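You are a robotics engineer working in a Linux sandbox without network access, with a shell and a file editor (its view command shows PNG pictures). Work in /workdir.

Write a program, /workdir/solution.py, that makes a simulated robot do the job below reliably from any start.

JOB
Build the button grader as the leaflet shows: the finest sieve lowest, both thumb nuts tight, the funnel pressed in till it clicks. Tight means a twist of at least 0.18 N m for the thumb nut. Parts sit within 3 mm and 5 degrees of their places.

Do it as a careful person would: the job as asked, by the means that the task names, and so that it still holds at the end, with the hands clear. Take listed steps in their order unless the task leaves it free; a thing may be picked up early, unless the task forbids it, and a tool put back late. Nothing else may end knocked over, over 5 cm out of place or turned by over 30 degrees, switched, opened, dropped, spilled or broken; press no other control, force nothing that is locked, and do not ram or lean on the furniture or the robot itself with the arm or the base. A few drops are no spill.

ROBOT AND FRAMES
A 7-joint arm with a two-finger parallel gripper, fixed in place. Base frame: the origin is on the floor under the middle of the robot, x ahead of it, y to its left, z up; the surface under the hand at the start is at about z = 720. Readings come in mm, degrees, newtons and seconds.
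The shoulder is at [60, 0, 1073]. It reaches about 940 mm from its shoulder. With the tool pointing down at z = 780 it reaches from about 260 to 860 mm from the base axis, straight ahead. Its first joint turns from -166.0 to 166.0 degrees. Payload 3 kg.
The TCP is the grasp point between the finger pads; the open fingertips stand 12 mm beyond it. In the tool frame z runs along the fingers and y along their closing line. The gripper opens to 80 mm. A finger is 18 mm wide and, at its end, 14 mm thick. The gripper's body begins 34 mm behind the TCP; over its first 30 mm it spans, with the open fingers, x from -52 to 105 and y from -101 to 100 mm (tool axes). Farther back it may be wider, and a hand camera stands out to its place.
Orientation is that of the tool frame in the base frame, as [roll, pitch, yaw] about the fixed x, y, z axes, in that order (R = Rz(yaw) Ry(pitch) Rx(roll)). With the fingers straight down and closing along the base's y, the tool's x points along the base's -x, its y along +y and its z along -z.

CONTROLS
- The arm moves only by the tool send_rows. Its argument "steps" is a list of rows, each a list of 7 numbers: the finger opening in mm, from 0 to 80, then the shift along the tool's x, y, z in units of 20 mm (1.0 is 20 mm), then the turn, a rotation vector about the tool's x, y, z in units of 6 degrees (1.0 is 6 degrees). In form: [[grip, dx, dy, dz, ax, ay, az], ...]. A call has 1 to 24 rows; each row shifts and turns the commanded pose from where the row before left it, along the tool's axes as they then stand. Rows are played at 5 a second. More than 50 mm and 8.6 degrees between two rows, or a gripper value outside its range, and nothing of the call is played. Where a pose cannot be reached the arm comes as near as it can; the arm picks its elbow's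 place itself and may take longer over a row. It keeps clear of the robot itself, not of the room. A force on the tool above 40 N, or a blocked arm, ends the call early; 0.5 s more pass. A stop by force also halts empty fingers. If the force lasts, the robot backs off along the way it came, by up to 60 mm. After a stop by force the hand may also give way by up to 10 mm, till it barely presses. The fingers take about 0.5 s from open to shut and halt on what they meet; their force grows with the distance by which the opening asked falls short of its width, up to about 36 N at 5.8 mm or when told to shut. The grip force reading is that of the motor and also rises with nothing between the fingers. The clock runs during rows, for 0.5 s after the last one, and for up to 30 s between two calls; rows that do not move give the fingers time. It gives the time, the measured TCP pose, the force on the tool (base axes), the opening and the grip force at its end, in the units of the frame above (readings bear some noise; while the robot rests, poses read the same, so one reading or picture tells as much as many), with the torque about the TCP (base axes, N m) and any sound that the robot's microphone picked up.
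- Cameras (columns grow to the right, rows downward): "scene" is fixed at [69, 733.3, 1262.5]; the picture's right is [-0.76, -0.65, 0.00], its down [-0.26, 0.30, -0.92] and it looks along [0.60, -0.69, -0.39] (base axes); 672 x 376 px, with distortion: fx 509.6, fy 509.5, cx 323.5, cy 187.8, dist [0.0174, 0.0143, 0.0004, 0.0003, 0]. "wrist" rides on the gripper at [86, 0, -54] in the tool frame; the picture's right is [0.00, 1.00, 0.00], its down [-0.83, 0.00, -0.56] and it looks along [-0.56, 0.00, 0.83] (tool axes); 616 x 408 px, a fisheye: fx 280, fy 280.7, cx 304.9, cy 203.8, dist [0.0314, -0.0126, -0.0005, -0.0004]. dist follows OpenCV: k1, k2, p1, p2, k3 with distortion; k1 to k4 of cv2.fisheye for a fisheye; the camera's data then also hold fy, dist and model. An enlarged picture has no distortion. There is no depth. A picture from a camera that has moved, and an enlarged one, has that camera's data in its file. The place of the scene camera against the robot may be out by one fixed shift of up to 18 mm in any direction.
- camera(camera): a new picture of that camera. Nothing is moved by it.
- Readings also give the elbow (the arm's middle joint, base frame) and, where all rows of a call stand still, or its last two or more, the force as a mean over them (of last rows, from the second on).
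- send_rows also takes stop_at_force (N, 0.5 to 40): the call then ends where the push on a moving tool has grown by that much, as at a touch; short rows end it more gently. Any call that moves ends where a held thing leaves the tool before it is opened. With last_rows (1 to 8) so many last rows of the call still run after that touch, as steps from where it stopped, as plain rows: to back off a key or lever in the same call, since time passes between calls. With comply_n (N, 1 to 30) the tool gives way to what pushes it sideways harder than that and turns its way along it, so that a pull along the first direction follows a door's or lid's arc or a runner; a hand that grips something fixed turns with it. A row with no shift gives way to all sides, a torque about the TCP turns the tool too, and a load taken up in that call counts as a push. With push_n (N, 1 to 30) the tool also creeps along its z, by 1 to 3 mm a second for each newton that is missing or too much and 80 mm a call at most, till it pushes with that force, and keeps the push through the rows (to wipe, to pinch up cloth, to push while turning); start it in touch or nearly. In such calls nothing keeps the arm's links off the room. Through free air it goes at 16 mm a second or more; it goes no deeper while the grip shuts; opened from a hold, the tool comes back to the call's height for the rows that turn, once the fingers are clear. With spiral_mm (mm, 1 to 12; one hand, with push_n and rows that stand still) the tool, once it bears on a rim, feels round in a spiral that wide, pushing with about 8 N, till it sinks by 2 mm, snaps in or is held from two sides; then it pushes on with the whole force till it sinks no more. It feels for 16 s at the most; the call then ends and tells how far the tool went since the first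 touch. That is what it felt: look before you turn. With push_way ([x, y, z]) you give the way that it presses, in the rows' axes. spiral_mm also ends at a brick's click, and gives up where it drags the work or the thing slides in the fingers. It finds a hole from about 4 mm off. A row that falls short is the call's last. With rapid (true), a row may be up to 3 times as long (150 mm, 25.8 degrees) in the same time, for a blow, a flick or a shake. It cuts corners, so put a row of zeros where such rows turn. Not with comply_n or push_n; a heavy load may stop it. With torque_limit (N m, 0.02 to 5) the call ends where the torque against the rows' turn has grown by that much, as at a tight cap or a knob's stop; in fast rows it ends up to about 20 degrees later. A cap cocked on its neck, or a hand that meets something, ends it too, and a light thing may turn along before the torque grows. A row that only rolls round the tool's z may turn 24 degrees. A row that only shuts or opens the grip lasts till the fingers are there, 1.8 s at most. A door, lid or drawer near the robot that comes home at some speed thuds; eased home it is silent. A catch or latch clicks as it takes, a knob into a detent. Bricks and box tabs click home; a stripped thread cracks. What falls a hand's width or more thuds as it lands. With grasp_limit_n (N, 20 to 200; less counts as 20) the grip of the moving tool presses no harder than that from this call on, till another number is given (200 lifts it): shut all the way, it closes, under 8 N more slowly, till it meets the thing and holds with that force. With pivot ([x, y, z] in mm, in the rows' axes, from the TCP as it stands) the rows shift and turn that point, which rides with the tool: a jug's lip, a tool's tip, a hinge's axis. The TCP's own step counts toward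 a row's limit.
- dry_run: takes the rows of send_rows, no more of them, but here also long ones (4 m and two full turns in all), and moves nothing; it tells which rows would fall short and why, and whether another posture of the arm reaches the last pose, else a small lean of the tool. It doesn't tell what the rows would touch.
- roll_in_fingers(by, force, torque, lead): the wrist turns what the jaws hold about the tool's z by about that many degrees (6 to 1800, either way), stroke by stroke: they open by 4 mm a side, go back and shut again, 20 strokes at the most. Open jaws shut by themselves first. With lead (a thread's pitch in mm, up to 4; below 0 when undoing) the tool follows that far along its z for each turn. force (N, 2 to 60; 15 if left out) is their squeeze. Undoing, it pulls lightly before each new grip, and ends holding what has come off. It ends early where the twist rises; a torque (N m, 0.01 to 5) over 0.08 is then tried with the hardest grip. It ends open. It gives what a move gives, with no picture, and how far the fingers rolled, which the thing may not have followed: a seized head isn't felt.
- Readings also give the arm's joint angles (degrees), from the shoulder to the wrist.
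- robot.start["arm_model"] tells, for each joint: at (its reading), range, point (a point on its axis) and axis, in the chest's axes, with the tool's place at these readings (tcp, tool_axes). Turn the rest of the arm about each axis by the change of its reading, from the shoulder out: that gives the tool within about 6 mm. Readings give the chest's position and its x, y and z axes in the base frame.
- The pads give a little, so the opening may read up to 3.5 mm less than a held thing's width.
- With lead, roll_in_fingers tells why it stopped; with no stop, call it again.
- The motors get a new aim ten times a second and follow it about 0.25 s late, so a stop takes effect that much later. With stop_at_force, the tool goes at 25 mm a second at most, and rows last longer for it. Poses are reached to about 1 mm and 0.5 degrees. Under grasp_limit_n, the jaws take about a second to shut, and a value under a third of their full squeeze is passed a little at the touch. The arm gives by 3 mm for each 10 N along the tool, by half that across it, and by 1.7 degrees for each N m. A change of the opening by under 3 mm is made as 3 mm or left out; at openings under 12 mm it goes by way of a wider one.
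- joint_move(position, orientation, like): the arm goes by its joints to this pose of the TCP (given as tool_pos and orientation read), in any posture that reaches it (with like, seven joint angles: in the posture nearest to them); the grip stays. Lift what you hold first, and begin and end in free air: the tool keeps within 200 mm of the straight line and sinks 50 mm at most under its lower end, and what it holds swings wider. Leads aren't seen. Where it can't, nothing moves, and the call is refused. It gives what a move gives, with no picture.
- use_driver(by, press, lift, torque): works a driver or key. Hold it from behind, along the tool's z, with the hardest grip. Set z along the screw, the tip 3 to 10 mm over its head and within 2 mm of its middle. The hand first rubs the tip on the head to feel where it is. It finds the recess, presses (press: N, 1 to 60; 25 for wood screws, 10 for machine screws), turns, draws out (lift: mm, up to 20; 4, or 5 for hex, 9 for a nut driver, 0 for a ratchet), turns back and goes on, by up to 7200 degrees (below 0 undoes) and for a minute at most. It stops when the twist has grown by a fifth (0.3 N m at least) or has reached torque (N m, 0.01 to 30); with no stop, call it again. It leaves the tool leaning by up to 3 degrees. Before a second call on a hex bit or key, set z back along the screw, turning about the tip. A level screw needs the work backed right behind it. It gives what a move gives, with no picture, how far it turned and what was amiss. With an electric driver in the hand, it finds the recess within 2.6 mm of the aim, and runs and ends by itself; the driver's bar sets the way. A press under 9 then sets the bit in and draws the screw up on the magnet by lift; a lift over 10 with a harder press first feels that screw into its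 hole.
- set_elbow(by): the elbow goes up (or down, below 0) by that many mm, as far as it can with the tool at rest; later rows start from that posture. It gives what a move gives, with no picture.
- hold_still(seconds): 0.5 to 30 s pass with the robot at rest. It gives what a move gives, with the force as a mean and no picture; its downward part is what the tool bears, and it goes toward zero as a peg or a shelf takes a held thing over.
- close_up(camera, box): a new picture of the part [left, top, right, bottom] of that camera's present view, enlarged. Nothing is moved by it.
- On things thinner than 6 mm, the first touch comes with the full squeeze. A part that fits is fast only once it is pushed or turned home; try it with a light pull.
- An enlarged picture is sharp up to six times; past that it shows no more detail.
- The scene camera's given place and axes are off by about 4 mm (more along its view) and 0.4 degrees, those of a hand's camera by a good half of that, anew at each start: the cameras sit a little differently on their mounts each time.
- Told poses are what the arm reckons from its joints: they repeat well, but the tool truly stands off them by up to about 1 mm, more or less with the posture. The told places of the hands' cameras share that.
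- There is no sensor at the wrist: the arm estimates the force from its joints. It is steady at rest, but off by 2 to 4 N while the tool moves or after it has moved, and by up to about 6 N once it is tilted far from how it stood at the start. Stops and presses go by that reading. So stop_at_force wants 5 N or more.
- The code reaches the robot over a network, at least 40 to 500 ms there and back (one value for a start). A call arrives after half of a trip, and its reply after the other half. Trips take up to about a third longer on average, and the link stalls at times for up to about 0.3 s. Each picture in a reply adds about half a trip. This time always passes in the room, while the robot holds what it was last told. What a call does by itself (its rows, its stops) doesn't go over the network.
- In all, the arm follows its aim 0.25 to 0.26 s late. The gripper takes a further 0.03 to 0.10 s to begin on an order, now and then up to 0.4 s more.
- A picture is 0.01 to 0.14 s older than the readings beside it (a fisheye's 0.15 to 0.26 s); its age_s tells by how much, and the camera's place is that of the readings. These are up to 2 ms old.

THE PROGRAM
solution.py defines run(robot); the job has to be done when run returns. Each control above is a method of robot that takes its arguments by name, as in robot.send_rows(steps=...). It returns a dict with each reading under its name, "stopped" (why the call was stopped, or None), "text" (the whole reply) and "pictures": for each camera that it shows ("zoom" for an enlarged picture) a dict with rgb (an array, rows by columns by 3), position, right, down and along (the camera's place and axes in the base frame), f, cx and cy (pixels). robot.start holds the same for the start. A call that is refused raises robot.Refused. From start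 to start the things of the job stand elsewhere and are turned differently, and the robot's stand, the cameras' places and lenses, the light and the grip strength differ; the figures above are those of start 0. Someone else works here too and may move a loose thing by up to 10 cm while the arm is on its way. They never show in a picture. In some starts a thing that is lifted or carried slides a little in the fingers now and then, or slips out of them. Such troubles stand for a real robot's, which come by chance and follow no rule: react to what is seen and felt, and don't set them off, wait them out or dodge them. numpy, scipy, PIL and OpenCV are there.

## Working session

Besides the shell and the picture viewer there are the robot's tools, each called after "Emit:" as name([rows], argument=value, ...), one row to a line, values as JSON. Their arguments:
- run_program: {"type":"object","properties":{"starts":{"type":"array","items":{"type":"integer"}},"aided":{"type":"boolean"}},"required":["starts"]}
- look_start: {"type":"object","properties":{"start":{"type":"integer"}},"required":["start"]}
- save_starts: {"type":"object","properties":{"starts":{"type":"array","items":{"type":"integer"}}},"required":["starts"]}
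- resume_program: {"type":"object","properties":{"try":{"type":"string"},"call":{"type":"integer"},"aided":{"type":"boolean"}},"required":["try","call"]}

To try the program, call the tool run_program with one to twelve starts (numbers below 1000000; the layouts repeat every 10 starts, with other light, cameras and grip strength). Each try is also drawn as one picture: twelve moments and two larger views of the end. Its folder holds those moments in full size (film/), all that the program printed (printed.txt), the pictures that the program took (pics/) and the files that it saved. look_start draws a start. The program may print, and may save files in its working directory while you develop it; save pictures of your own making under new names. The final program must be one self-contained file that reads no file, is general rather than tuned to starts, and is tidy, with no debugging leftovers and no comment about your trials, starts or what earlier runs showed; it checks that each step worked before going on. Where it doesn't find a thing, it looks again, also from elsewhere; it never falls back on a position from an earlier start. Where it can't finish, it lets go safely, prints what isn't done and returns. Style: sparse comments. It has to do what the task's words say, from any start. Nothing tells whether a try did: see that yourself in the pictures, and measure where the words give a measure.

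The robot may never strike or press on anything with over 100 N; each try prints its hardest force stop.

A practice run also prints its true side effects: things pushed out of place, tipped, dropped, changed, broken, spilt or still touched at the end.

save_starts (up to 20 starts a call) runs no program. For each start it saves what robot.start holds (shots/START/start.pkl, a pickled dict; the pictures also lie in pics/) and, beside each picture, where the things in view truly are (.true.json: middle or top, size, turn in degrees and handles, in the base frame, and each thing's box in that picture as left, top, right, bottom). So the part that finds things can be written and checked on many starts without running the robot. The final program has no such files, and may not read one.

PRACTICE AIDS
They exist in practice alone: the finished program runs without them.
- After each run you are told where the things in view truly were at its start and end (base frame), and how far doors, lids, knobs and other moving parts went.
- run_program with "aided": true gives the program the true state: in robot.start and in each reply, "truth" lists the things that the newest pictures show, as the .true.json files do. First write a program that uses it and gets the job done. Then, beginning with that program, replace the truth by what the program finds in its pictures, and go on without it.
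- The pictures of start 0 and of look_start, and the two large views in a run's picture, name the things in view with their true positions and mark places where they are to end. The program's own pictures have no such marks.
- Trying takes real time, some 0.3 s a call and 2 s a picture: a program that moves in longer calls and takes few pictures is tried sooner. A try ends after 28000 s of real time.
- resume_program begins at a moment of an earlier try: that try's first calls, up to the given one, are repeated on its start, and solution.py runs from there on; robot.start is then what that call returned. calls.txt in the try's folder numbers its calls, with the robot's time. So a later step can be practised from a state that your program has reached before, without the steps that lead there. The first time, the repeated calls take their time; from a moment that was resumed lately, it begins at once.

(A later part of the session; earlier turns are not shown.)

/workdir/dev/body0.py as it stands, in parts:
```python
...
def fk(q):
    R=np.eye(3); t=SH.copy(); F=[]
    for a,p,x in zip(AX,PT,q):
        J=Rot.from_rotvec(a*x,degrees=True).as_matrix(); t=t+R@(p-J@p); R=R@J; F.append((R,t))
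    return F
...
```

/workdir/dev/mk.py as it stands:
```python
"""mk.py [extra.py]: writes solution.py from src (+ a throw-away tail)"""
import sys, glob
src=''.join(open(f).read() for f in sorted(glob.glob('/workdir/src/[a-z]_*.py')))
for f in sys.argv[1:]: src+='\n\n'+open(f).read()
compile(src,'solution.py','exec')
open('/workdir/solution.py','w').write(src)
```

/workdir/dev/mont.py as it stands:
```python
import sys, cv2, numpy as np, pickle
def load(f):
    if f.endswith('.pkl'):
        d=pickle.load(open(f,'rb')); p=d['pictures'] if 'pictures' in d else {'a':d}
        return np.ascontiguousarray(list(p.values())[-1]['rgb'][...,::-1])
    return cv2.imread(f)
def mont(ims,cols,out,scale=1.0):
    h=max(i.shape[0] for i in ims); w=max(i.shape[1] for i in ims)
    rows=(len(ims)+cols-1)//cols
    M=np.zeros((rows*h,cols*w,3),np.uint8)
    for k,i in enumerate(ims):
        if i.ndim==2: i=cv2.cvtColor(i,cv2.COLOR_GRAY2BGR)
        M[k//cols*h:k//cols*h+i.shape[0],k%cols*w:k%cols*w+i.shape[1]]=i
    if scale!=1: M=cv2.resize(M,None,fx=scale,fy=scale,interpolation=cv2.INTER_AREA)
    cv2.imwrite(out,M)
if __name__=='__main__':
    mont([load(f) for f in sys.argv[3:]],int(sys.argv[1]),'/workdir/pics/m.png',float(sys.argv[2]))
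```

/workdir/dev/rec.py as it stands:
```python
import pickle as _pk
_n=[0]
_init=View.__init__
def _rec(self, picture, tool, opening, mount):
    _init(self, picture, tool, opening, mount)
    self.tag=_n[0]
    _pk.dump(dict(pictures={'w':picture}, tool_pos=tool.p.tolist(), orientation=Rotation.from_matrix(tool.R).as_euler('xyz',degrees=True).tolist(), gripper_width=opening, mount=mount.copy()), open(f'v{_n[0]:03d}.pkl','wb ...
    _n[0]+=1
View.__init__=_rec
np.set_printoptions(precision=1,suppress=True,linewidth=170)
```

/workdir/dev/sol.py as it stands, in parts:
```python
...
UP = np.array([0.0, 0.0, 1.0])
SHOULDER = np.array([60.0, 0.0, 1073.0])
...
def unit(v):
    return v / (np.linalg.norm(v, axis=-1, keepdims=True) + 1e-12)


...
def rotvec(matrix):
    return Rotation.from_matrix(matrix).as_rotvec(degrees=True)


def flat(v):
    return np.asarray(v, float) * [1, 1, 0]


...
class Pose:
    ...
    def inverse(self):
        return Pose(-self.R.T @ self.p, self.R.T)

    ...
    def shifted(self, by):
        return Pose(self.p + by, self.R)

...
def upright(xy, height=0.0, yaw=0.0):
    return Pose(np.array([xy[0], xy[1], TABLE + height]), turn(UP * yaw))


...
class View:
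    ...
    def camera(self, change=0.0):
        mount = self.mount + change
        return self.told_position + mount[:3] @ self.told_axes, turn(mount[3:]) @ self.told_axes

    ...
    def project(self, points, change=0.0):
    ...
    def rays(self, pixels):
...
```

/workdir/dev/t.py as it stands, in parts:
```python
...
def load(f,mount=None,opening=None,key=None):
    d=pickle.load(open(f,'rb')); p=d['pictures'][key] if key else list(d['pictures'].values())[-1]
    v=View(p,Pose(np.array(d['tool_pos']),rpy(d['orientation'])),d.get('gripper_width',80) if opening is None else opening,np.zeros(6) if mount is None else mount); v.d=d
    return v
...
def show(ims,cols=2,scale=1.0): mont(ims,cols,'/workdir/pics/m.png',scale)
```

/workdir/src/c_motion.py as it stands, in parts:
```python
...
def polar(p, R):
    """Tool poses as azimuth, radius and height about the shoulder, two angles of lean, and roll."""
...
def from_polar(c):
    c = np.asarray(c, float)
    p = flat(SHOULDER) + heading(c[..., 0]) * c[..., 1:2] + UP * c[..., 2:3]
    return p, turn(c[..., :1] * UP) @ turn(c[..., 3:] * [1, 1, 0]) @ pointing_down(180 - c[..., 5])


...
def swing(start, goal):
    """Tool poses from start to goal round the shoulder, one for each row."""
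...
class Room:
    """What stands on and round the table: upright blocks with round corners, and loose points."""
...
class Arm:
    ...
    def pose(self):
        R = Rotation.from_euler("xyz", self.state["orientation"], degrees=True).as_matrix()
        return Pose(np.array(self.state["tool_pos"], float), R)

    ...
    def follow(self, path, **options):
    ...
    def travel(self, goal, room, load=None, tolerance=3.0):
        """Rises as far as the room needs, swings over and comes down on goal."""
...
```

```bash
cd /workdir/dev; python - <<'E'
from t import *
ims=[]
for s in (1,5,8,7):
    d=pickle.load(open(f'../shots/{s}/start.pkl','rb')); ims.append(d['pictures']['scene']['rgb'][:,:300,::-1])
v=load('../shots/8/start.pkl',key='wrist'); r=v.rays(np.array([209.,115])); e=v.camera()[0]; X=e+r*(745-e[2])/r[2]; print(X)
for i,s in enumerate((1,5,8,7)):
    p=pickle.load(open(f'../shots/{s}/start.pkl','rb'))['pictures']['scene']
    M=np.array([p['right'],p['down'],p['along']]); im=np.ascontiguousarray((255*(ims[i]/255.)**.6).astype(np.uint8))
    for z in range(740,1500,50):
        c=M@(np.r_[X[:2],z]-p['position']); u=c[:2]/c[2]*p['f']+[p['cx'],p['cy']]; cv2.circle(im,tuple(int(a) for a in u),2,(0,0,255),-1)
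    ims[i]=im
show(ims,4,1.2)
E
```

```text
[-168.64  176.01  745.  ]
```

View /workdir/pics/m.png

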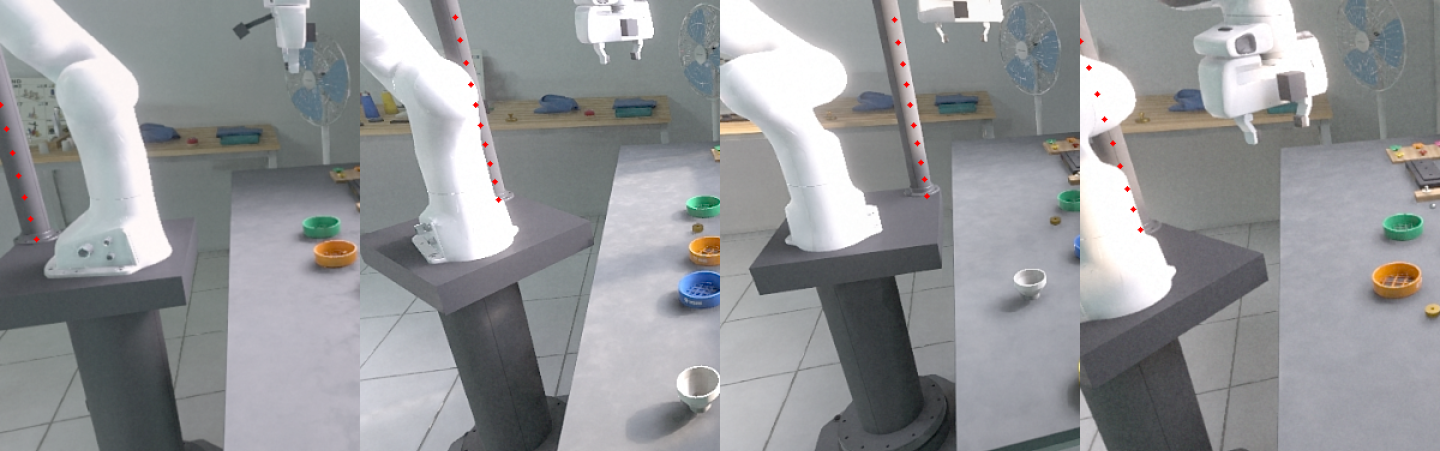

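```bash
cd /workdir; cat > dev/x_t.py <<'E'
def run(robot):
    arm=Arm(robot)
    orig=arm.call
    def call(c,**k):
        r=orig(c,**k); s=arm.state
        print(c,s['clock'],polar(arm.pose.p,arm.pose.R),s['joint angles'],s['elbow'],'|'.join(l for l in s['text'].split('\n') if not l.startswith(('clock','tool_pos','orient','ft_f','wrist_t','gripper','joint','elbow','chest')))[:90])
        return r
    arm.call=call
    arm.call('set_elbow',by=200)
    for g in ([73,560,1090,0,0,0],[100,700,900,0,0,-90],[30,700,950,0,0,90],[60,780,950,0,0,90]):
        try: arm.travel(Pose(*from_polar(g)),Room([(upright((0,0)),(2000,2000),0,220)]),tolerance=5)
        except Failed as e: print(e)
        arm.call('set_elbow',by=100)
E
python dev/mk.py dev/rec.py dev/x_t.py
```

```text
(no output)
```

Emit:
run_program(starts=[8], aided=true)

```text
start 8: the program ran to its end; ended at 28 s after 29 calls; force stops 0; side effects: none; picture: runs/014_start8/film.png
truly, at the start (base frame, mm): catch pan middle [119.0, 734.0, 734.0], turned 9.0 degrees; blue sieve middle [265.0, 542.0, 734.0], turned -21.0 degrees; green sieve middle [8.0, 559.0, 734.0], turned -76.0 degrees; yellow sieve middle [633.0, 462.0, 734.0], turned -98.0 degrees; orange sieve middle [138.0, 609.0, 734.0], turned 1.0 degrees; red sieve middle [483.0, 662.0, 734.0], turned -9.0 degrees; sieve lid middle [-9.0, 741.0, 737.0], turned -96.0 degrees; clamp bar middle [298.0, 764.0, 725.0], turned -8.0 degrees; thumb nut middle [100.0, 487.0, 727.0], turned 16.0 degrees; thumb nut middle [384.0, 538.0, 727.0], turned -177.0 degrees; funnel middle [389.0, 384.0, 741.0], turned 105.0 degrees
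truly, at the end (base frame, mm): catch pan middle [119.0, 734.0, 734.0], turned 9.0 degrees; blue sieve middle [265.0, 542.0, 734.0], turned -21.0 degrees; green sieve middle [8.0, 559.0, 734.0], turned -76.0 degrees; yellow sieve middle [633.0, 462.0, 734.0], turned -98.0 degrees; orange sieve middle [138.0, 609.0, 734.0], turned 1.0 degrees; red sieve middle [483.0, 662.0, 734.0], turned -9.0 degrees; sieve lid middle [-9.0, 741.0, 737.0], turned -96.0 degrees; clamp bar middle [298.0, 764.0, 725.0], turned -8.0 degrees; thumb nut middle [100.0, 487.0, 727.0], turned 16.0 degrees; thumb nut middle [384.0, 538.0, 727.0], turned -177.0 degrees; funnel middle [389.0, 384.0, 741.0], turned 105.0 degrees; button centre middle [-95.0, 610.0, 725.0], turned 0.0 degrees; button back middle [-155.0, 610.0, 744.0], turned 0.0 degrees; button centre middle [-95.0, 665.0, 725.0], turned 0.0 degrees; button back middle [-155.0, 665.0, 744.0], turned 0.0 degrees; parts rail middle [-155.0, 665.0, 729.0], turned 90.0 degrees
 [-234.0, 112.9, 1160.0] out of reach, approached as far as the arm can: row 1 (row 1: the arm would meet the robot
send_rows 19.7 [  98.3  518.3 1087.6   -0.3   -0.1   43.3] [-7.1, -80.1, 66.3, 116.4, 69.8, 105.9, -3.4] [-234.0, 112.9, 1160.0] out of reach, approached as far as the arm can: row 1 (row 1: the arm would meet the robot
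send_rows 20.5 [  98.3  518.3 1087.6   -0.3   -0.1   43.3] [-7.1, -80.1, 66.3, 116.4, 69.8, 105.9, -3.4] [-234.0, 112.9, 1160.0] out of reach, approached as far as the arm can: row 1 (row 1: the arm would meet the robot
send_rows 21.2 [  98.3  518.3 1087.6   -0.3   -0.1   43.3] [-7.1, -80.1, 66.3, 116.4, 69.8, 105.9, -3.4] [-234.0, 112.9, 1160.0] out of reach, approached as far as the arm can: row 1 (row 1: the arm would meet the robot
send_rows 22.0 [  98.3  518.3 1087.6   -0.3   -0.1   43.3] [-7.1, -80.1, 66.3, 116.4, 69.8, 105.9, -3.4] [-234.0, 112.9, 1160.0] out of reach, approached as far as the arm can: row 1 (row 1: the arm would meet the robot
the arm fell short
set_elbow 22.9 [  98.3  518.3 1087.6   -0.3   -0.1   43.3] [-7.1, -80.1, 66.3, 116.4, 69.8, 105.9, -3.4] [-234.0, 112.9, 1160.0] out of reach, approached as far as the arm can: row 1
send_rows 23.7 [  98.3  518.3 1087.6   -0.3   -0.1   43.3] [-7.1, -80.1, 66.3, 116.4, 69.8, 105.9, -3.4] [-234.0, 112.9, 1160.0] out of reach, approached as far as the arm can: row 1 (row 1: the arm would meet the robot
send_rows 24.4 [  98.3  518.3 1087.6   -0.3   -0.1   43.3] [-7.1, -80.1, 66.3, 116.4, 69.8, 105.9, -3.4] [-234.0, 112.9, 1160.0] out of reach, approached as far as the arm can: row 1 (row 1: the arm would meet the robot
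send_rows 25.2 [  98.3  518.3 1087.6   -0.3   -0.1   43.3] [-7.1, -80.1, 66.3, 116.4, 69.8, 105.9, -3.4] [-234.0, 112.9, 1160.0] out of reach, approached as far as the arm can: row 1 (row 1: the arm would meet the robot
send_rows 26.0 [  98.3  518.3 1087.6   -0.3   -0.1   43.3] [-7.1, -80.1, 66.3, 116.4, 69.8, 105.9, -3.4] [-234.0, 112.9, 1160.0] out of reach, approached as far as the arm can: row 1 (row 1: the arm would meet the robot
send_rows 26.8 [  98.3  518.3 1087.6   -0.3   -0.1   43.3] [-7.1, -80.1, 66.3, 116.4, 69.8, 105.9, -3.4] [-234.0, 112.9, 1160.0] out of reach, approached as far as the arm can: row 1 (row 1: the arm would meet the robot
the arm fell short
set_elbow 27.7 [  98.3  518.3 1087.6   -0.3   -0.1   43.3] [-7.1, -80.1, 66.3, 116.4, 69.8, 105.9, -3.4] [-234.0, 112.9, 1160.0] out of reach, approached as far as the arm can: row 1
```

```bash
cd /workdir; head -8 runs/014_start8/printed.txt | cut -c1-200
```

```text
set_elbow 1.2 [ 128.3  425.5 1127.7    0.     0.   128.3] [83.2, -31.0, 38.6, 133.8, 19.7, 72.4, 111.4] [-4.0, -101.0, 1377.0] out of reach, approached as far as the arm can: row 1
send_rows 5.6 [  98.1  498.4 1107.     0.1    0.3   58.1] [-7.4, -82.6, 62.0, 117.6, 69.3, 110.9, 9.4] [-235.9, 112.1, 1152.0] out of reach, approached as far as the arm can: row 9 (row 9: the arm wou
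send_rows 6.3 [  98.1  497.7 1107.2   -0.     0.2   58.3] [-7.4, -82.7, 62.0, 117.7, 69.2, 110.8, 9.4] [-237.1, 111.9, 1152.0] out of reach, approached as far as the arm can: row 1 (row 1: the arm wou
send_rows 7.1 [  98.1  497.7 1107.2   -0.     0.2   58.3] [-7.4, -82.7, 62.0, 117.7, 69.2, 110.8, 9.4] [-237.1, 111.9, 1152.0] out of reach, approached as far as the arm can: row 1 (row 1: the arm wou
send_rows 7.9 [  98.1  497.7 1107.2   -0.     0.2   58.3] [-7.4, -82.7, 62.0, 117.7, 69.2, 110.8, 9.4] [-237.1, 111.9, 1152.0] out of reach, approached as far as the arm can: row 1 (row 1: the arm wou
send_rows 8.7 [  98.1  497.7 1107.2   -0.     0.2   58.3] [-7.4, -82.7, 62.0, 117.7, 69.2, 110.8, 9.4] [-237.1, 111.9, 1152.0] out of reach, approached as far as the arm can: row 1 (row 1: the arm wou
the arm fell short
set_elbow 9.5 [  98.1  497.7 1107.2   -0.     0.2   58.3] [-7.4, -82.7, 62.0, 117.7, 69.2, 110.8, 9.4] [-237.1, 111.9, 1152.0] out of reach, approached as far as the arm can: row 1
```

```bash
cd /workdir; cat > dev/x_t.py <<'E'
def run(robot):
    arm=Arm(robot)
    orig=arm.call
    def call(c,**k):
        r=orig(c,**k); s=arm.state
        print(c,s['clock'],polar(arm.pose.p,arm.pose.R),s['joint angles'],'|'.join(l for l in s['text'].split('\n') if not l.startswith(('clock','tool_pos','orient','ft_f','wrist_t','gripper','joint','elbow','chest')))[:60])
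        return r
    arm.call=call
    def jm(g):
        p,R=from_polar(g)
        try:
            arm.call('joint_move',position=p.tolist(),orientation=Rotation.from_matrix(R).as_euler('xyz',degrees=True).tolist(),like=[g[0],10,0,110,0,60,g[5]]); return True
        except Failed as e: print(g,e); return False
    jm([73,560,1090,0,0,0]) or jm([73,560,1090,0,0,90]) or jm([100,560,1100,0,0,60]) or jm([110,500,1130,0,0,90]) or jm([120,450,1130,0,0,100])
    for g in ([73,560,1090,0,0,0],[100,700,1000,0,0,-90],[30,700,1000,0,0,90],[60,780,1000,0,0,90]):
        try: arm.travel(Pose(*from_polar(g)),Room([]),tolerance=5)
        except Failed as e: print(e); break
        arm.call('set_elbow',by=100)
E
python dev/mk.py dev/rec.py dev/x_t.py
```

```text
(no output)
```

Emit:
run_program(starts=[8], aided=true)

```text
start 8: the program ran to its end; ended at 8 s after 10 calls; force stops 0; side effects: none; picture: runs/015_start8/film.png
truly, at the start (base frame, mm): catch pan middle [119.0, 734.0, 734.0], turned 9.0 degrees; blue sieve middle [265.0, 542.0, 734.0], turned -21.0 degrees; green sieve middle [8.0, 559.0, 734.0], turned -76.0 degrees; yellow sieve middle [633.0, 462.0, 734.0], turned -98.0 degrees; orange sieve middle [138.0, 609.0, 734.0], turned 1.0 degrees; red sieve middle [483.0, 662.0, 734.0], turned -9.0 degrees; sieve lid middle [-9.0, 741.0, 737.0], turned -96.0 degrees; clamp bar middle [298.0, 764.0, 725.0], turned -8.0 degrees; thumb nut middle [100.0, 487.0, 727.0], turned 16.0 degrees; thumb nut middle [384.0, 538.0, 727.0], turned -177.0 degrees; funnel middle [389.0, 384.0, 741.0], turned 105.0 degrees
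truly, at the end (base frame, mm): catch pan middle [119.0, 734.0, 734.0], turned 9.0 degrees; blue sieve middle [265.0, 542.0, 734.0], turned -21.0 degrees; green sieve middle [8.0, 559.0, 734.0], turned -76.0 degrees; yellow sieve middle [633.0, 462.0, 734.0], turned -98.0 degrees; orange sieve middle [138.0, 609.0, 734.0], turned 1.0 degrees; red sieve middle [483.0, 662.0, 734.0], turned -9.0 degrees; sieve lid middle [-9.0, 741.0, 737.0], turned -96.0 degrees; clamp bar middle [298.0, 764.0, 725.0], turned -8.0 degrees; thumb nut middle [100.0, 487.0, 727.0], turned 16.0 degrees; thumb nut middle [384.0, 538.0, 727.0], turned -177.0 degrees; funnel middle [389.0, 384.0, 741.0], turned 105.0 degrees; button centre middle [-95.0, 610.0, 725.0], turned 0.0 degrees; button back middle [-155.0, 610.0, 744.0], turned 0.0 degrees; button centre middle [-95.0, 665.0, 725.0], turned 0.0 degrees; button back middle [-155.0, 665.0, 744.0], turned 0.0 degrees; parts rail middle [-155.0, 665.0, 729.0], turned 90.0 degrees
[73, 560, 1090, 0, 0, 0] joint_move was refused: it found no way there; nothing moved
[73, 560, 1090, 0, 0, 90] joint_move was refused: it found no way there; nothing moved
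[100, 560, 1100, 0, 0, 60] joint_move was refused: it found no way there; nothing moved
[110, 500, 1130, 0, 0, 90] joint_move was refused: it found no way there; nothing moved
[120, 450, 1130, 0, 0, 100] joint_move was refused: it found no way there; nothing moved
send_rows 4.5 [  98.8  496.8 1108.1    0.4   -0.    60. ] [-6.5, -82.6, 61.8, 118.0, 69.3, 110.9, 11.1] out of reach, approached as far as the arm can: row 9 (row 9
send_rows 5.2 [  98.8  496.7 1108.1    0.3   -0.1   60. ] [-6.5, -82.6, 61.8, 118.0, 69.3, 110.8, 11.1] out of reach, approached as far as the arm can: row 1 (row 1
send_rows 6.0 [  98.8  496.7 1108.1    0.2    0.    60. ] [-6.5, -82.6, 61.8, 118.0, 69.3, 110.8, 11.1] out of reach, approached as far as the arm can: row 1 (row 1
send_rows 6.8 [  98.8  496.7 1108.1    0.2    0.    60. ] [-6.5, -82.6, 61.8, 118.0, 69.3, 110.8, 11.1] out of reach, approached as far as the arm can: row 1 (row 1
send_rows 7.5 [  98.8  496.7 1108.1    0.2    0.    60. ] [-6.5, -82.6, 61.8, 118.0, 69.3, 110.8, 11.1] out of reach, approached as far as the arm can: row 1 (row 1
the arm fell short
```

```bash
cd /workdir; cat > dev/x_t.py <<'E'
def run(robot):
    arm=Arm(robot)
    def dry(path):
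        rows=[[80,*((a.inverse()@b).p/20).tolist(),*(rotvec((a.inverse()@b).R)/6).tolist()] for a,b in zip([arm.pose]+path,path)]
        r=robot.dry_run(steps=rows); return r
    goal=Pose(*from_polar([73,560,1090,0,0,0])); s=arm.pose
    for rise in (0,60,120,200):
      for out in (0,100):
        top=s.shifted(UP*rise+unit(flat(s.p-SHOULDER))*out); g=goal.shifted(UP*(top.p[2]-goal.p[2]))
        r=dry([top]+[Pose(*x) for x in zip(*swing(top,g))][1::2]+[goal])
        print(rise,out,r['text'][:230].replace('\n','|'))
    print(r)
    for d in ([200,0,0],[200,100,0],[200,100,100]):
        r=dry([s.shifted(d)]); print(d,r['text'][:230].replace('\n','|'))
E
python dev/mk.py dev/rec.py dev/x_t.py
```

```text
(no output)
```

Emit:
run_program(starts=[8], aided=true)

```text
start 8: the program ran to its end; ended at 1 s after 11 calls; force stops 0; side effects: none; picture: runs/016_start8/film.png
truly, at the start (base frame, mm): catch pan middle [119.0, 734.0, 734.0], turned 9.0 degrees; blue sieve middle [265.0, 542.0, 734.0], turned -21.0 degrees; green sieve middle [8.0, 559.0, 734.0], turned -76.0 degrees; yellow sieve middle [633.0, 462.0, 734.0], turned -98.0 degrees; orange sieve middle [138.0, 609.0, 734.0], turned 1.0 degrees; red sieve middle [483.0, 662.0, 734.0], turned -9.0 degrees; sieve lid middle [-9.0, 741.0, 737.0], turned -96.0 degrees; clamp bar middle [298.0, 764.0, 725.0], turned -8.0 degrees; thumb nut middle [100.0, 487.0, 727.0], turned 16.0 degrees; thumb nut middle [384.0, 538.0, 727.0], turned -177.0 degrees; funnel middle [389.0, 384.0, 741.0], turned 105.0 degrees
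truly, at the end (base frame, mm): catch pan middle [119.0, 734.0, 734.0], turned 9.0 degrees; blue sieve middle [265.0, 542.0, 734.0], turned -21.0 degrees; green sieve middle [8.0, 559.0, 734.0], turned -76.0 degrees; yellow sieve middle [633.0, 462.0, 734.0], turned -98.0 degrees; orange sieve middle [138.0, 609.0, 734.0], turned 1.0 degrees; red sieve middle [483.0, 662.0, 734.0], turned -9.0 degrees; sieve lid middle [-9.0, 741.0, 737.0], turned -96.0 degrees; clamp bar middle [298.0, 764.0, 725.0], turned -8.0 degrees; thumb nut middle [100.0, 487.0, 727.0], turned 16.0 degrees; thumb nut middle [384.0, 538.0, 727.0], turned -177.0 degrees; funnel middle [389.0, 384.0, 741.0], turned 105.0 degrees
 and 9.0 degrees; another posture of the arm reaches the last pose)
{'stopped': None, 'text': "would fall short: row 3, 4, 5, 6, 7, 8, 9 (row 3: the arm would meet the robot's body; short by 59.0 mm and 9.0 degrees; another posture of the arm reaches the last pose)", 'would fall short': "row 3, 4, 5, 6, 7, 8, 9 (row 3: the arm would meet the robot's body; short by 59.0 mm and 9.0 degrees; another posture of the arm reaches the last pose)", 'truth': [{'name': 'catch pan', 'centre': [119.0, 734.0, 734.0], 'size': [90.0, 90.0, 28.0], 'yaw': 9.0, 'tilt': 0, 'foot_top_z': [720.0, 748.0]}, {'name': 'blue sieve', 'centre': [265.0, 542.0, 734.0], 'size': [90.0, 90.0, 28.0], 'yaw': -21.0, 'tilt': 0, 'foot_top_z': [720.0, 748.0]}, {'name': 'green sieve', 'centre': [8.0, 559.0, 734.0], 'size': [90.0, 90.0, 28.0], 'yaw': -76.0, 'tilt': 0, 'foot_top_z': [720.0, 748.0]}, {'name': 'yellow sieve', 'centre': [633.0, 462.0, 734.0], 'size': [90.0, 90.0, 28.0], 'yaw': -98.0, 'tilt': 0, 'foot_top_z': [720.0, 748.0]}, {'name': 'orange sieve', 'centre': [138.0, 609.0, 734.0], 'size': [90.0, 90.0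, 28.0], 'yaw': 1.0, 'tilt': 0, 'foot_top_z': [720.0, 748.0]}, {'name': 'red sieve', 'centre': [483.0, 662.0, 734.0], 'size': [90.0, 90.0, 28.0], 'yaw': -9.0, 'tilt': 0, 'foot_top_z': [720.0, 748.0]}, {'name': 'sieve lid', 'centre': [-9.0, 741.0, 737.0], 'size': [90.0, 90.0, 34.0], 'yaw': -96.0, 'tilt': 0, 'foot_top_z': [720.0, 754.0]}, {'name': 'clamp bar', 'centre': [298.0, 764.0, 725.0], 'size': [164.0, 54.0, 10.0], 'yaw': -8.0, 'tilt': 0, 'foot_top_z': [720.0, 730.0]}, {'name': 'thumb nut', 'centre': [100.0, 487.0, 727.0], 'size': [27.0, 26.0, 14.0], 'yaw': 16.0, 'tilt': 0, 'foot_top_z': [720.0, 734.0]}, {'name': 'thumb nut', 'centre': [384.0, 538.0, 727.0], 'size': [27.0, 26.0, 14.0], 'yaw': -177.0, 'tilt': 0, 'foot_top_z': [720.0, 734.0]}, {'name': 'funnel', 'centre': [389.0, 384.0, 741.0], 'size': [58.0, 58.0, 43.0], 'yaw': 105.0, 'tilt': 0, 'foot_top_z': [720.0, 763.0]}], 'pictures': {}}
[200, 0, 0] would fall short: row 1 (row 1: the arm would meet the robot's body; short by 30.0 mm and 0.0 degrees; another posture of the arm reaches the last pose)
[200, 100, 0] would fall short: row 1 (row 1: the arm would meet the robot's body; short by 89.0 mm and 0.0 degrees; another posture of the arm reaches the last pose)
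[200, 100, 100] would fall short: row 1 (row 1: the arm would meet the robot's body; short by 110.0 mm and 0.0 degrees; another posture of the arm reaches the last pose)
```

```bash
cd /workdir; head -8 runs/016_start8/printed.txt | cut -c1-170; cd dev; python - <<'E'
from t import *
import body0
for q in ([68.25, -39.1, 49.34, 132.89, 29.42, 76.87, 103.07],[-6.5, -82.6, 61.8, 118.0, 69.3, 110.9, 11.1],[83.2, -31.0, 38.6, 133.8, 19.7, 72.4, 111.4]):
    F=body0.fk(q)
    E=F[3][0]@[82.5,0,316]+F[3][1]; U=F[2][0]@[0,0,316]+F[2][1]; A=F[3][0]@[0,0,400]+F[3][1]; W=F[4][0]@[0,0,700]+F[4][1]; H=F[4][0]@[0,85,700]+F[4][1]
    print('upper',U,'elbow',E,'fore',A,'wrist',W,'housing',H)
v=load('../shots/8/start.pkl',key='wrist'); im=v.rgb[...,::-1].copy()
for z in range(745,1400,50):
    u=v.project(np.array([-170,177,z])); cv2.circle(im,tuple(int(a) for a in u),2,(0,0,255),-1)
show([im],1,1.3)
E
```

```text
0 0 would fall short: row 6, 7, 8, 9, 10 (row 6: the arm would meet the robot's body; short by 63.0 mm and 9.0 degrees; another posture of the arm reaches the last pose)
0 100 would fall short: row 5, 6, 7, 8, 9 (row 5: the arm would meet the robot's body; short by 42.0 mm and 6.0 degrees; another posture of the arm reaches the last pose)
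60 0 would fall short: row 4, 5, 6, 7, 8, 9, 10 (row 4: the arm would meet the robot's body; short by 22.0 mm and 3.0 degrees; another posture of the arm reaches the last
60 100 would fall short: row 5, 6, 7, 8, 9 (row 5: the arm would meet the robot's body; short by 82.0 mm and 12.0 degrees; another posture of the arm reaches the last pos
120 0 would fall short: row 1, 2, 3, 4, 5, 6, 7, 8, 9, 10 (row 1: the arm would meet the robot's body; short by 29.0 mm and 0.0 degrees; another posture of the arm reache
120 100 would fall short: row 4, 5, 6, 7, 8, 9 (row 4: the arm would meet the robot's body; short by 57.0 mm and 8.0 degrees; another posture of the arm reaches the last 
200 0 would fall short: row 1, 2, 3, 4, 5, 6, 7, 8, 9, 10 (row 1: the arm would meet the robot's body; short by 109.0 mm and 0.0 degrees; another posture of the arm reach
200 100 would fall short: row 3, 4, 5, 6, 7, 8, 9 (row 3: the arm would meet the robot's body; short by 59.0 mm and 9.0 degrees; another posture of the arm reaches the la
upper [ -13.85 -185.11 1318.23] elbow [ -56.52 -123.17 1352.13] fore [-118.16  -36.73 1403.04] wrist [-184.12  247.89 1334.91] housing [-266.93  228.69 1334.9 ]
upper [-251.35   35.47 1113.7 ] elbow [-238.13  107.15 1152.36] fore [-252.96  208.98 1209.57] wrist [ -71.74  423.28 1315.56] housing [-136.72  478.09 1315.83]
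upper [  40.73 -161.61 1343.86] elbow [  -3.83 -100.64 1377.07] fore [ -67.51  -14.35 1425.66] wrist [-171.81  251.87 1334.83] housing [-250.96  220.86 1334.83]
```

View /workdir/pics/m.png

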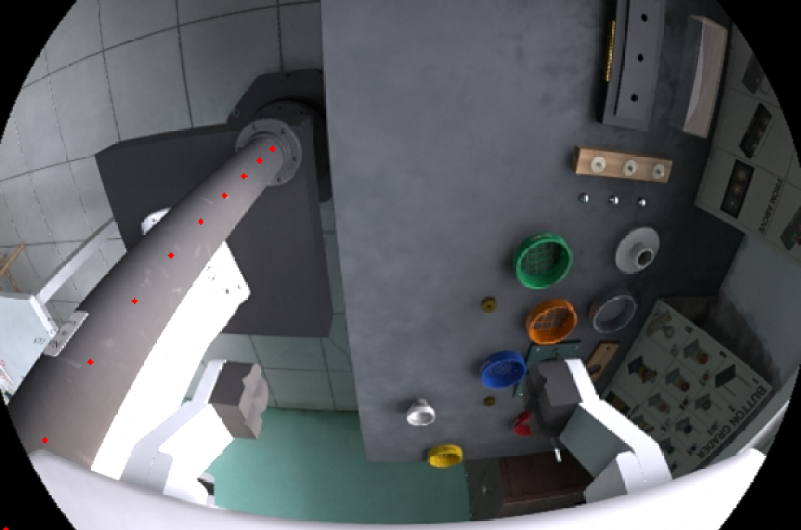

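```bash
cd /workdir; cat > dev/x_t.py <<'E'
def run(robot):
    arm=Arm(robot)
    def dry(path):
        rows=[[80,*((a.inverse()@b).p/20).tolist(),*(rotvec((a.inverse()@b).R)/6).tolist()] for a,b in zip([arm.pose]+path,path)]
        return robot.dry_run(steps=rows).get('would fall short')
    s=polar(arm.pose.p,arm.pose.R); good=[]
    for a1,r1 in ((146,540),(140,520)):
      for a2 in (165,178):
        for r3,z3 in ((160,1350),(120,1450),(190,1300)):
            way=[s,[a1,r1,s[2],0,0,100],[a2,500,1180,0,0,50],[a2+3,r3,z3,0,0,0],[120,r3,z3,0,0,0],[90,r3+100,z3-50,0,0,0],[73,560,1090,0,0,0]]
            C=np.vstack([np.linspace(a,b,4)[1:] for a,b in zip(way,way[1:])])
            path=[Pose(*x) for x in zip(*from_polar(C))]
            r=dry(path); print(a1,a2,r3,str(r)[:140])
            if not r or str(r).startswith('no'): good.append(path)
    if good:
        for i in range(0,18,3):
            arm.follow(good[0][i:i+3]); print(polar(arm.pose.p,arm.pose.R),arm.state['joint angles'],arm.state['stopped'])
        arm.call('set_elbow',by=100); print(arm.state['joint angles'])
E
python dev/mk.py dev/rec.py dev/x_t.py
```

```text
(no output)
```

Emit:
run_program(starts=[8], aided=true)

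```text
start 8: the program ran to its end; ended at 1 s after 12 calls; force stops 0; side effects: none; picture: runs/017_start8/film.png
truly, at the start (base frame, mm): catch pan middle [119.0, 734.0, 734.0], turned 9.0 degrees; blue sieve middle [265.0, 542.0, 734.0], turned -21.0 degrees; green sieve middle [8.0, 559.0, 734.0], turned -76.0 degrees; yellow sieve middle [633.0, 462.0, 734.0], turned -98.0 degrees; orange sieve middle [138.0, 609.0, 734.0], turned 1.0 degrees; red sieve middle [483.0, 662.0, 734.0], turned -9.0 degrees; sieve lid middle [-9.0, 741.0, 737.0], turned -96.0 degrees; clamp bar middle [298.0, 764.0, 725.0], turned -8.0 degrees; thumb nut middle [100.0, 487.0, 727.0], turned 16.0 degrees; thumb nut middle [384.0, 538.0, 727.0], turned -177.0 degrees; funnel middle [389.0, 384.0, 741.0], turned 105.0 degrees
truly, at the end (base frame, mm): catch pan middle [119.0, 734.0, 734.0], turned 9.0 degrees; blue sieve middle [265.0, 542.0, 734.0], turned -21.0 degrees; green sieve middle [8.0, 559.0, 734.0], turned -76.0 degrees; yellow sieve middle [633.0, 462.0, 734.0], turned -98.0 degrees; orange sieve middle [138.0, 609.0, 734.0], turned 1.0 degrees; red sieve middle [483.0, 662.0, 734.0], turned -9.0 degrees; sieve lid middle [-9.0, 741.0, 737.0], turned -96.0 degrees; clamp bar middle [298.0, 764.0, 725.0], turned -8.0 degrees; thumb nut middle [100.0, 487.0, 727.0], turned 16.0 degrees; thumb nut middle [384.0, 538.0, 727.0], turned -177.0 degrees; funnel middle [389.0, 384.0, 741.0], turned 105.0 degrees
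146 165 160 row 8, 9, 10, 11, 12, 13, 14, 15, 16, 17, 18 (row 8: the arm would meet the robot's body; short by 55.0 mm and 8.0 degrees; another posture 
146 165 120 row 8, 9, 10, 11, 12, 13, 14, 15, 16, 17, 18 (row 8: the arm would meet the robot's body; short by 96.0 mm and 11.0 degrees; another posture
146 165 190 row 8, 9, 10, 11, 12, 13, 14, 15, 16, 17, 18 (row 8: the arm would meet the robot's body; short by 32.0 mm and 5.0 degrees; another posture 
146 178 160 row 10, 11, 12, 13, 14, 15, 16, 17, 18 (row 10: the arm would meet the robot's body; short by 26.0 mm and 10.0 degrees; another posture of t
146 178 120 row 13, 14, 15, 16, 17, 18 (row 13: the arm would meet the robot's body; short by 14.0 mm and 3.0 degrees; another posture of the arm reache
146 178 190 row 10, 11, 12, 13, 14, 15, 16, 17, 18 (row 10: the arm would meet the robot's body; short by 13.0 mm and 4.0 degrees; another posture of th
140 165 160 row 8, 9, 10, 11, 12, 13, 14, 15, 16, 17, 18 (row 8: the arm would meet the robot's body; short by 55.0 mm and 8.0 degrees; another posture 
140 165 120 row 8, 9, 10, 11, 12, 13, 14, 15, 16, 17, 18 (row 8: the arm would meet the robot's body; short by 96.0 mm and 11.0 degrees; another posture
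140 165 190 row 8, 9, 10, 11, 12, 13, 14, 15, 16, 17, 18 (row 8: the arm would meet the robot's body; short by 32.0 mm and 5.0 degrees; another posture 
140 178 160 row 10, 11, 12, 13, 14, 15, 16, 17, 18 (row 10: the arm would meet the robot's body; short by 26.0 mm and 10.0 degrees; another posture of t
140 178 120 row 13, 14, 15, 16, 17, 18 (row 13: the arm would meet the robot's body; short by 14.0 mm and 3.0 degrees; another posture of the arm reache
140 178 190 row 10, 11, 12, 13, 14, 15, 16, 17, 18 (row 10: the arm would meet the robot's body; short by 13.0 mm and 4.0 degrees; another posture of th
```

Emit:
save_starts(starts=[18,28,15])

```text
shots/18: start.pkl, pics/000_scene.true.json, pics/000_wrist.true.json
shots/28: start.pkl, pics/000_scene.true.json, pics/000_wrist.true.json
shots/15: start.pkl, pics/000_scene.true.json, pics/000_wrist.true.json
```

```bash
cd /workdir; python -c "
import pickle
for s in (8,18,28,5,15):
    d=pickle.load(open(f'shots/{s}/start.pkl','rb')); print(s,d['tool_pos'],d['joint angles'],d['pictures']['scene']['position'])"
cat > dev/x_t.py <<'E'
def run(robot):
    arm=Arm(robot)
    def st(t): print(t,polar(arm.pose.p,arm.pose.R),arm.state['joint angles'],arm.state['stopped'])
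    def jm(g,like):
        p,R=from_polar(g)
        try:
            arm.call('joint_move',position=p.tolist(),orientation=Rotation.from_matrix(R).as_euler('xyz',degrees=True).tolist(),like=like); st('jm'); return True
        except Failed as e: print(g,str(e)[-40:]); return False
    s=polar(arm.pose.p,arm.pose.R)
    way=[s,[146,540,s[2],0,0,100],[170,500,1180,0,0,50]]
    C=np.vstack([np.linspace(a,b,4)[1:] for a,b in zip(way,way[1:])])
    path=[Pose(*x) for x in zip(*from_polar(C))]
    arm.follow(path[:3]); st('a'); arm.follow(path[3:]); st('b')
    arm.call('set_elbow',by=200); st('e')
    if jm([73,560,1090,0,0,0],[73,0,0,114,0,65,0]): return
    jm([175,140,1400,0,0,0],[160,-45,0,105,0,120,0])
    jm([80,140,1400,0,0,0],[80,-45,0,105,0,120,0])
    jm([73,560,1090,0,0,0],[73,0,0,114,0,65,0])
E
python dev/mk.py dev/rec.py dev/x_t.py
```

```text
8 [-203.8, 333.7, 1127.8] [68.2, -39.1, 49.3, 132.9, 29.4, 76.9, 103.1] [1116.9  307.  1238.9]
18 [152.3, 358.2, 1108.6] [74.7, -33.4, 0.7, 145.3, 0.4, 68.1, 75.2] [1108.4  181.1 1222.4]
28 [230.8, 368.8, 1078.0] [65.0, -25.0, 0.1, 143.3, 0.1, 61.8, 65.1] [1198.3  390.9 1126.6]
5 [136.9, 389.3, 1097.3] [77.5, -27.8, 1.2, 142.6, 0.6, 65.2, 78.2] [1061.1 -421.6 1226.4]
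15 [139.2, 449.9, 1071.4] [78.7, -15.5, 1.2, 135.7, 0.4, 59.8, 79.8] [ 919.8 -829.2 1387.6]
```

Emit:
run_program(starts=[8], aided=true)

```text
start 8: the program ran to its end; ended at 6 s after 7 calls; force stops 0; side effects: none; picture: runs/019_start8/film.png
truly, at the start (base frame, mm): catch pan middle [119.0, 734.0, 734.0], turned 9.0 degrees; blue sieve middle [265.0, 542.0, 734.0], turned -21.0 degrees; green sieve middle [8.0, 559.0, 734.0], turned -76.0 degrees; yellow sieve middle [633.0, 462.0, 734.0], turned -98.0 degrees; orange sieve middle [138.0, 609.0, 734.0], turned 1.0 degrees; red sieve middle [483.0, 662.0, 734.0], turned -9.0 degrees; sieve lid middle [-9.0, 741.0, 737.0], turned -96.0 degrees; clamp bar middle [298.0, 764.0, 725.0], turned -8.0 degrees; thumb nut middle [100.0, 487.0, 727.0], turned 16.0 degrees; thumb nut middle [384.0, 538.0, 727.0], turned -177.0 degrees; funnel middle [389.0, 384.0, 741.0], turned 105.0 degrees
truly, at the end (base frame, mm): catch pan middle [119.0, 734.0, 734.0], turned 9.0 degrees; blue sieve middle [265.0, 542.0, 734.0], turned -21.0 degrees; green sieve middle [8.0, 559.0, 734.0], turned -76.0 degrees; yellow sieve middle [633.0, 462.0, 734.0], turned -98.0 degrees; orange sieve middle [138.0, 609.0, 734.0], turned 1.0 degrees; red sieve middle [483.0, 662.0, 734.0], turned -9.0 degrees; sieve lid middle [-9.0, 741.0, 737.0], turned -96.0 degrees; clamp bar middle [298.0, 764.0, 725.0], turned -8.0 degrees; thumb nut middle [100.0, 487.0, 727.0], turned 16.0 degrees; thumb nut middle [384.0, 538.0, 727.0], turned -177.0 degrees; funnel middle [389.0, 384.0, 741.0], turned 105.0 degrees
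a [ 146.   541.  1127.8   -0.3   -0.    99.9] [63.8, -16.6, 75.8, 113.4, 16.8, 71.4, 87.5] None
b [ 169.9  500.  1181.3    0.2   -0.2   50.1] [100.1, -25.4, 58.7, 114.2, 22.0, 80.2, 32.6] None
e [ 170.   499.9 1181.7    0.3   -0.2   50.4] [121.5, -16.1, 43.0, 114.8, 11.5, 77.2, 41.2] None
[73, 560, 1090, 0, 0, 0] ed: it found no way there; nothing moved
[175, 140, 1400, 0, 0, 0] ed: it found no way there; nothing moved
[80, 140, 1400, 0, 0, 0] ed: it found no way there; nothing moved
[73, 560, 1090, 0, 0, 0] ed: it found no way there; nothing moved
```

```bash
cd /workdir; cat > dev/x_t.py <<'E'
def run(robot):
    arm=Arm(robot)
    def st(t): print(t,polar(arm.pose.p,arm.pose.R),arm.state['joint angles'],arm.state['stopped'])
    def jm(g,like):
        p,R=from_polar(g)
        try:
            arm.call('joint_move',position=p.tolist(),orientation=Rotation.from_matrix(R).as_euler('xyz',degrees=True).tolist(),like=like); st('jm'); return True
        except Failed as e: print(g,str(e)[-40:]); return False
    def go(*way,n=3):
        way=[polar(arm.pose.p,arm.pose.R),*way]
        C=np.vstack([np.linspace(a,b,n+1)[1:] for a,b in zip(way,way[1:])])
        arm.follow([Pose(*x) for x in zip(*from_polar(C))]); st('go')
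    go([146,540,1130,0,0,100],[174,500,1180,0,0,90])
    for k in range(3): arm.call('set_elbow',by=200); st('e')
    go([176,300,1350,0,0,90]); go([176,110,1450,0,0,90])
    if not jm([80,110,1450,0,0,90],[80,-40,0,95,0,125,90]):
        for a in (150,125,100,75): go([a,110,1450,0,0,90],n=4)
    if not jm([73,560,1090,0,0,0],[73,0,0,114,0,65,0]):
        go([73,560,1090,0,0,0],n=10)
E
python dev/mk.py dev/rec.py dev/x_t.py
```

```text
(no output)
```

Emit:
run_program(starts=[8], aided=true)

```text
start 8: the program ran to its end; ended at 17 s after 8 calls; force stops 0; side effects: none; picture: runs/020_start8/film.png
truly, at the start (base frame, mm): catch pan middle [119.0, 734.0, 734.0], turned 9.0 degrees; blue sieve middle [265.0, 542.0, 734.0], turned -21.0 degrees; green sieve middle [8.0, 559.0, 734.0], turned -76.0 degrees; yellow sieve middle [633.0, 462.0, 734.0], turned -98.0 degrees; orange sieve middle [138.0, 609.0, 734.0], turned 1.0 degrees; red sieve middle [483.0, 662.0, 734.0], turned -9.0 degrees; sieve lid middle [-9.0, 741.0, 737.0], turned -96.0 degrees; clamp bar middle [298.0, 764.0, 725.0], turned -8.0 degrees; thumb nut middle [100.0, 487.0, 727.0], turned 16.0 degrees; thumb nut middle [384.0, 538.0, 727.0], turned -177.0 degrees; funnel middle [389.0, 384.0, 741.0], turned 105.0 degrees
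truly, at the end (base frame, mm): catch pan middle [119.0, 734.0, 734.0], turned 9.0 degrees; blue sieve middle [265.0, 542.0, 734.0], turned -21.0 degrees; green sieve middle [8.0, 559.0, 734.0], turned -76.0 degrees; yellow sieve middle [633.0, 462.0, 734.0], turned -98.0 degrees; orange sieve middle [138.0, 609.0, 734.0], turned 1.0 degrees; red sieve middle [483.0, 662.0, 734.0], turned -9.0 degrees; sieve lid middle [-9.0, 741.0, 737.0], turned -96.0 degrees; clamp bar middle [298.0, 764.0, 725.0], turned -8.0 degrees; thumb nut middle [100.0, 487.0, 727.0], turned 16.0 degrees; thumb nut middle [384.0, 538.0, 727.0], turned -177.0 degrees; funnel middle [389.0, 384.0, 741.0], turned 105.0 degrees
go [ 173.9  500.  1180.3    0.1   -0.1   89.7] [97.1, -30.8, 62.5, 113.7, 27.4, 82.6, 67.9] None
e [ 173.8  500.3 1180.2    0.1   -0.1   89.7] [120.3, -17.4, 47.3, 114.8, 13.1, 77.5, 79.2] None
e [ 173.9  500.4 1180.2    0.1   -0.1   89.7] [139.2, -13.3, 31.3, 114.9, 7.2, 76.5, 84.0] None
e [ 173.9  500.5 1180.4    0.1   -0.1   89.7] [139.1, -13.3, 31.3, 114.9, 7.2, 76.5, 83.9] None
go [ 176.2  300.5 1350.1   -0.    -0.1   90.6] [138.9, -43.0, 19.2, 112.1, 13.7, 108.7, 72.0] None
go [ 176.2  110.3 1450.5    0.     0.3   90.1] [137.9, -53.5, 6.7, 97.6, 7.5, 135.8, 61.1] None
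jm [  80.1  110.  1450.2   -0.2    0.1   90.3] [74.8, -52.1, 1.1, 98.3, 0.9, 133.8, 86.3] None
jm [  73.1  559.9 1089.8   -0.2    0.3   -0.1] [71.7, 1.5, 1.5, 113.9, -0.2, 65.0, 0.1] None
```

```bash
cd /workdir; python dev/mont.py 3 0.85 runs/012_start7/v00[01].pkl runs/012_start1/v000.pkl runs/012_start1/v00[24].pkl runs/012_start1/v006.pkl runs/012_start1/v0{08,10,12}.pkl
```

```text
(no output)
```

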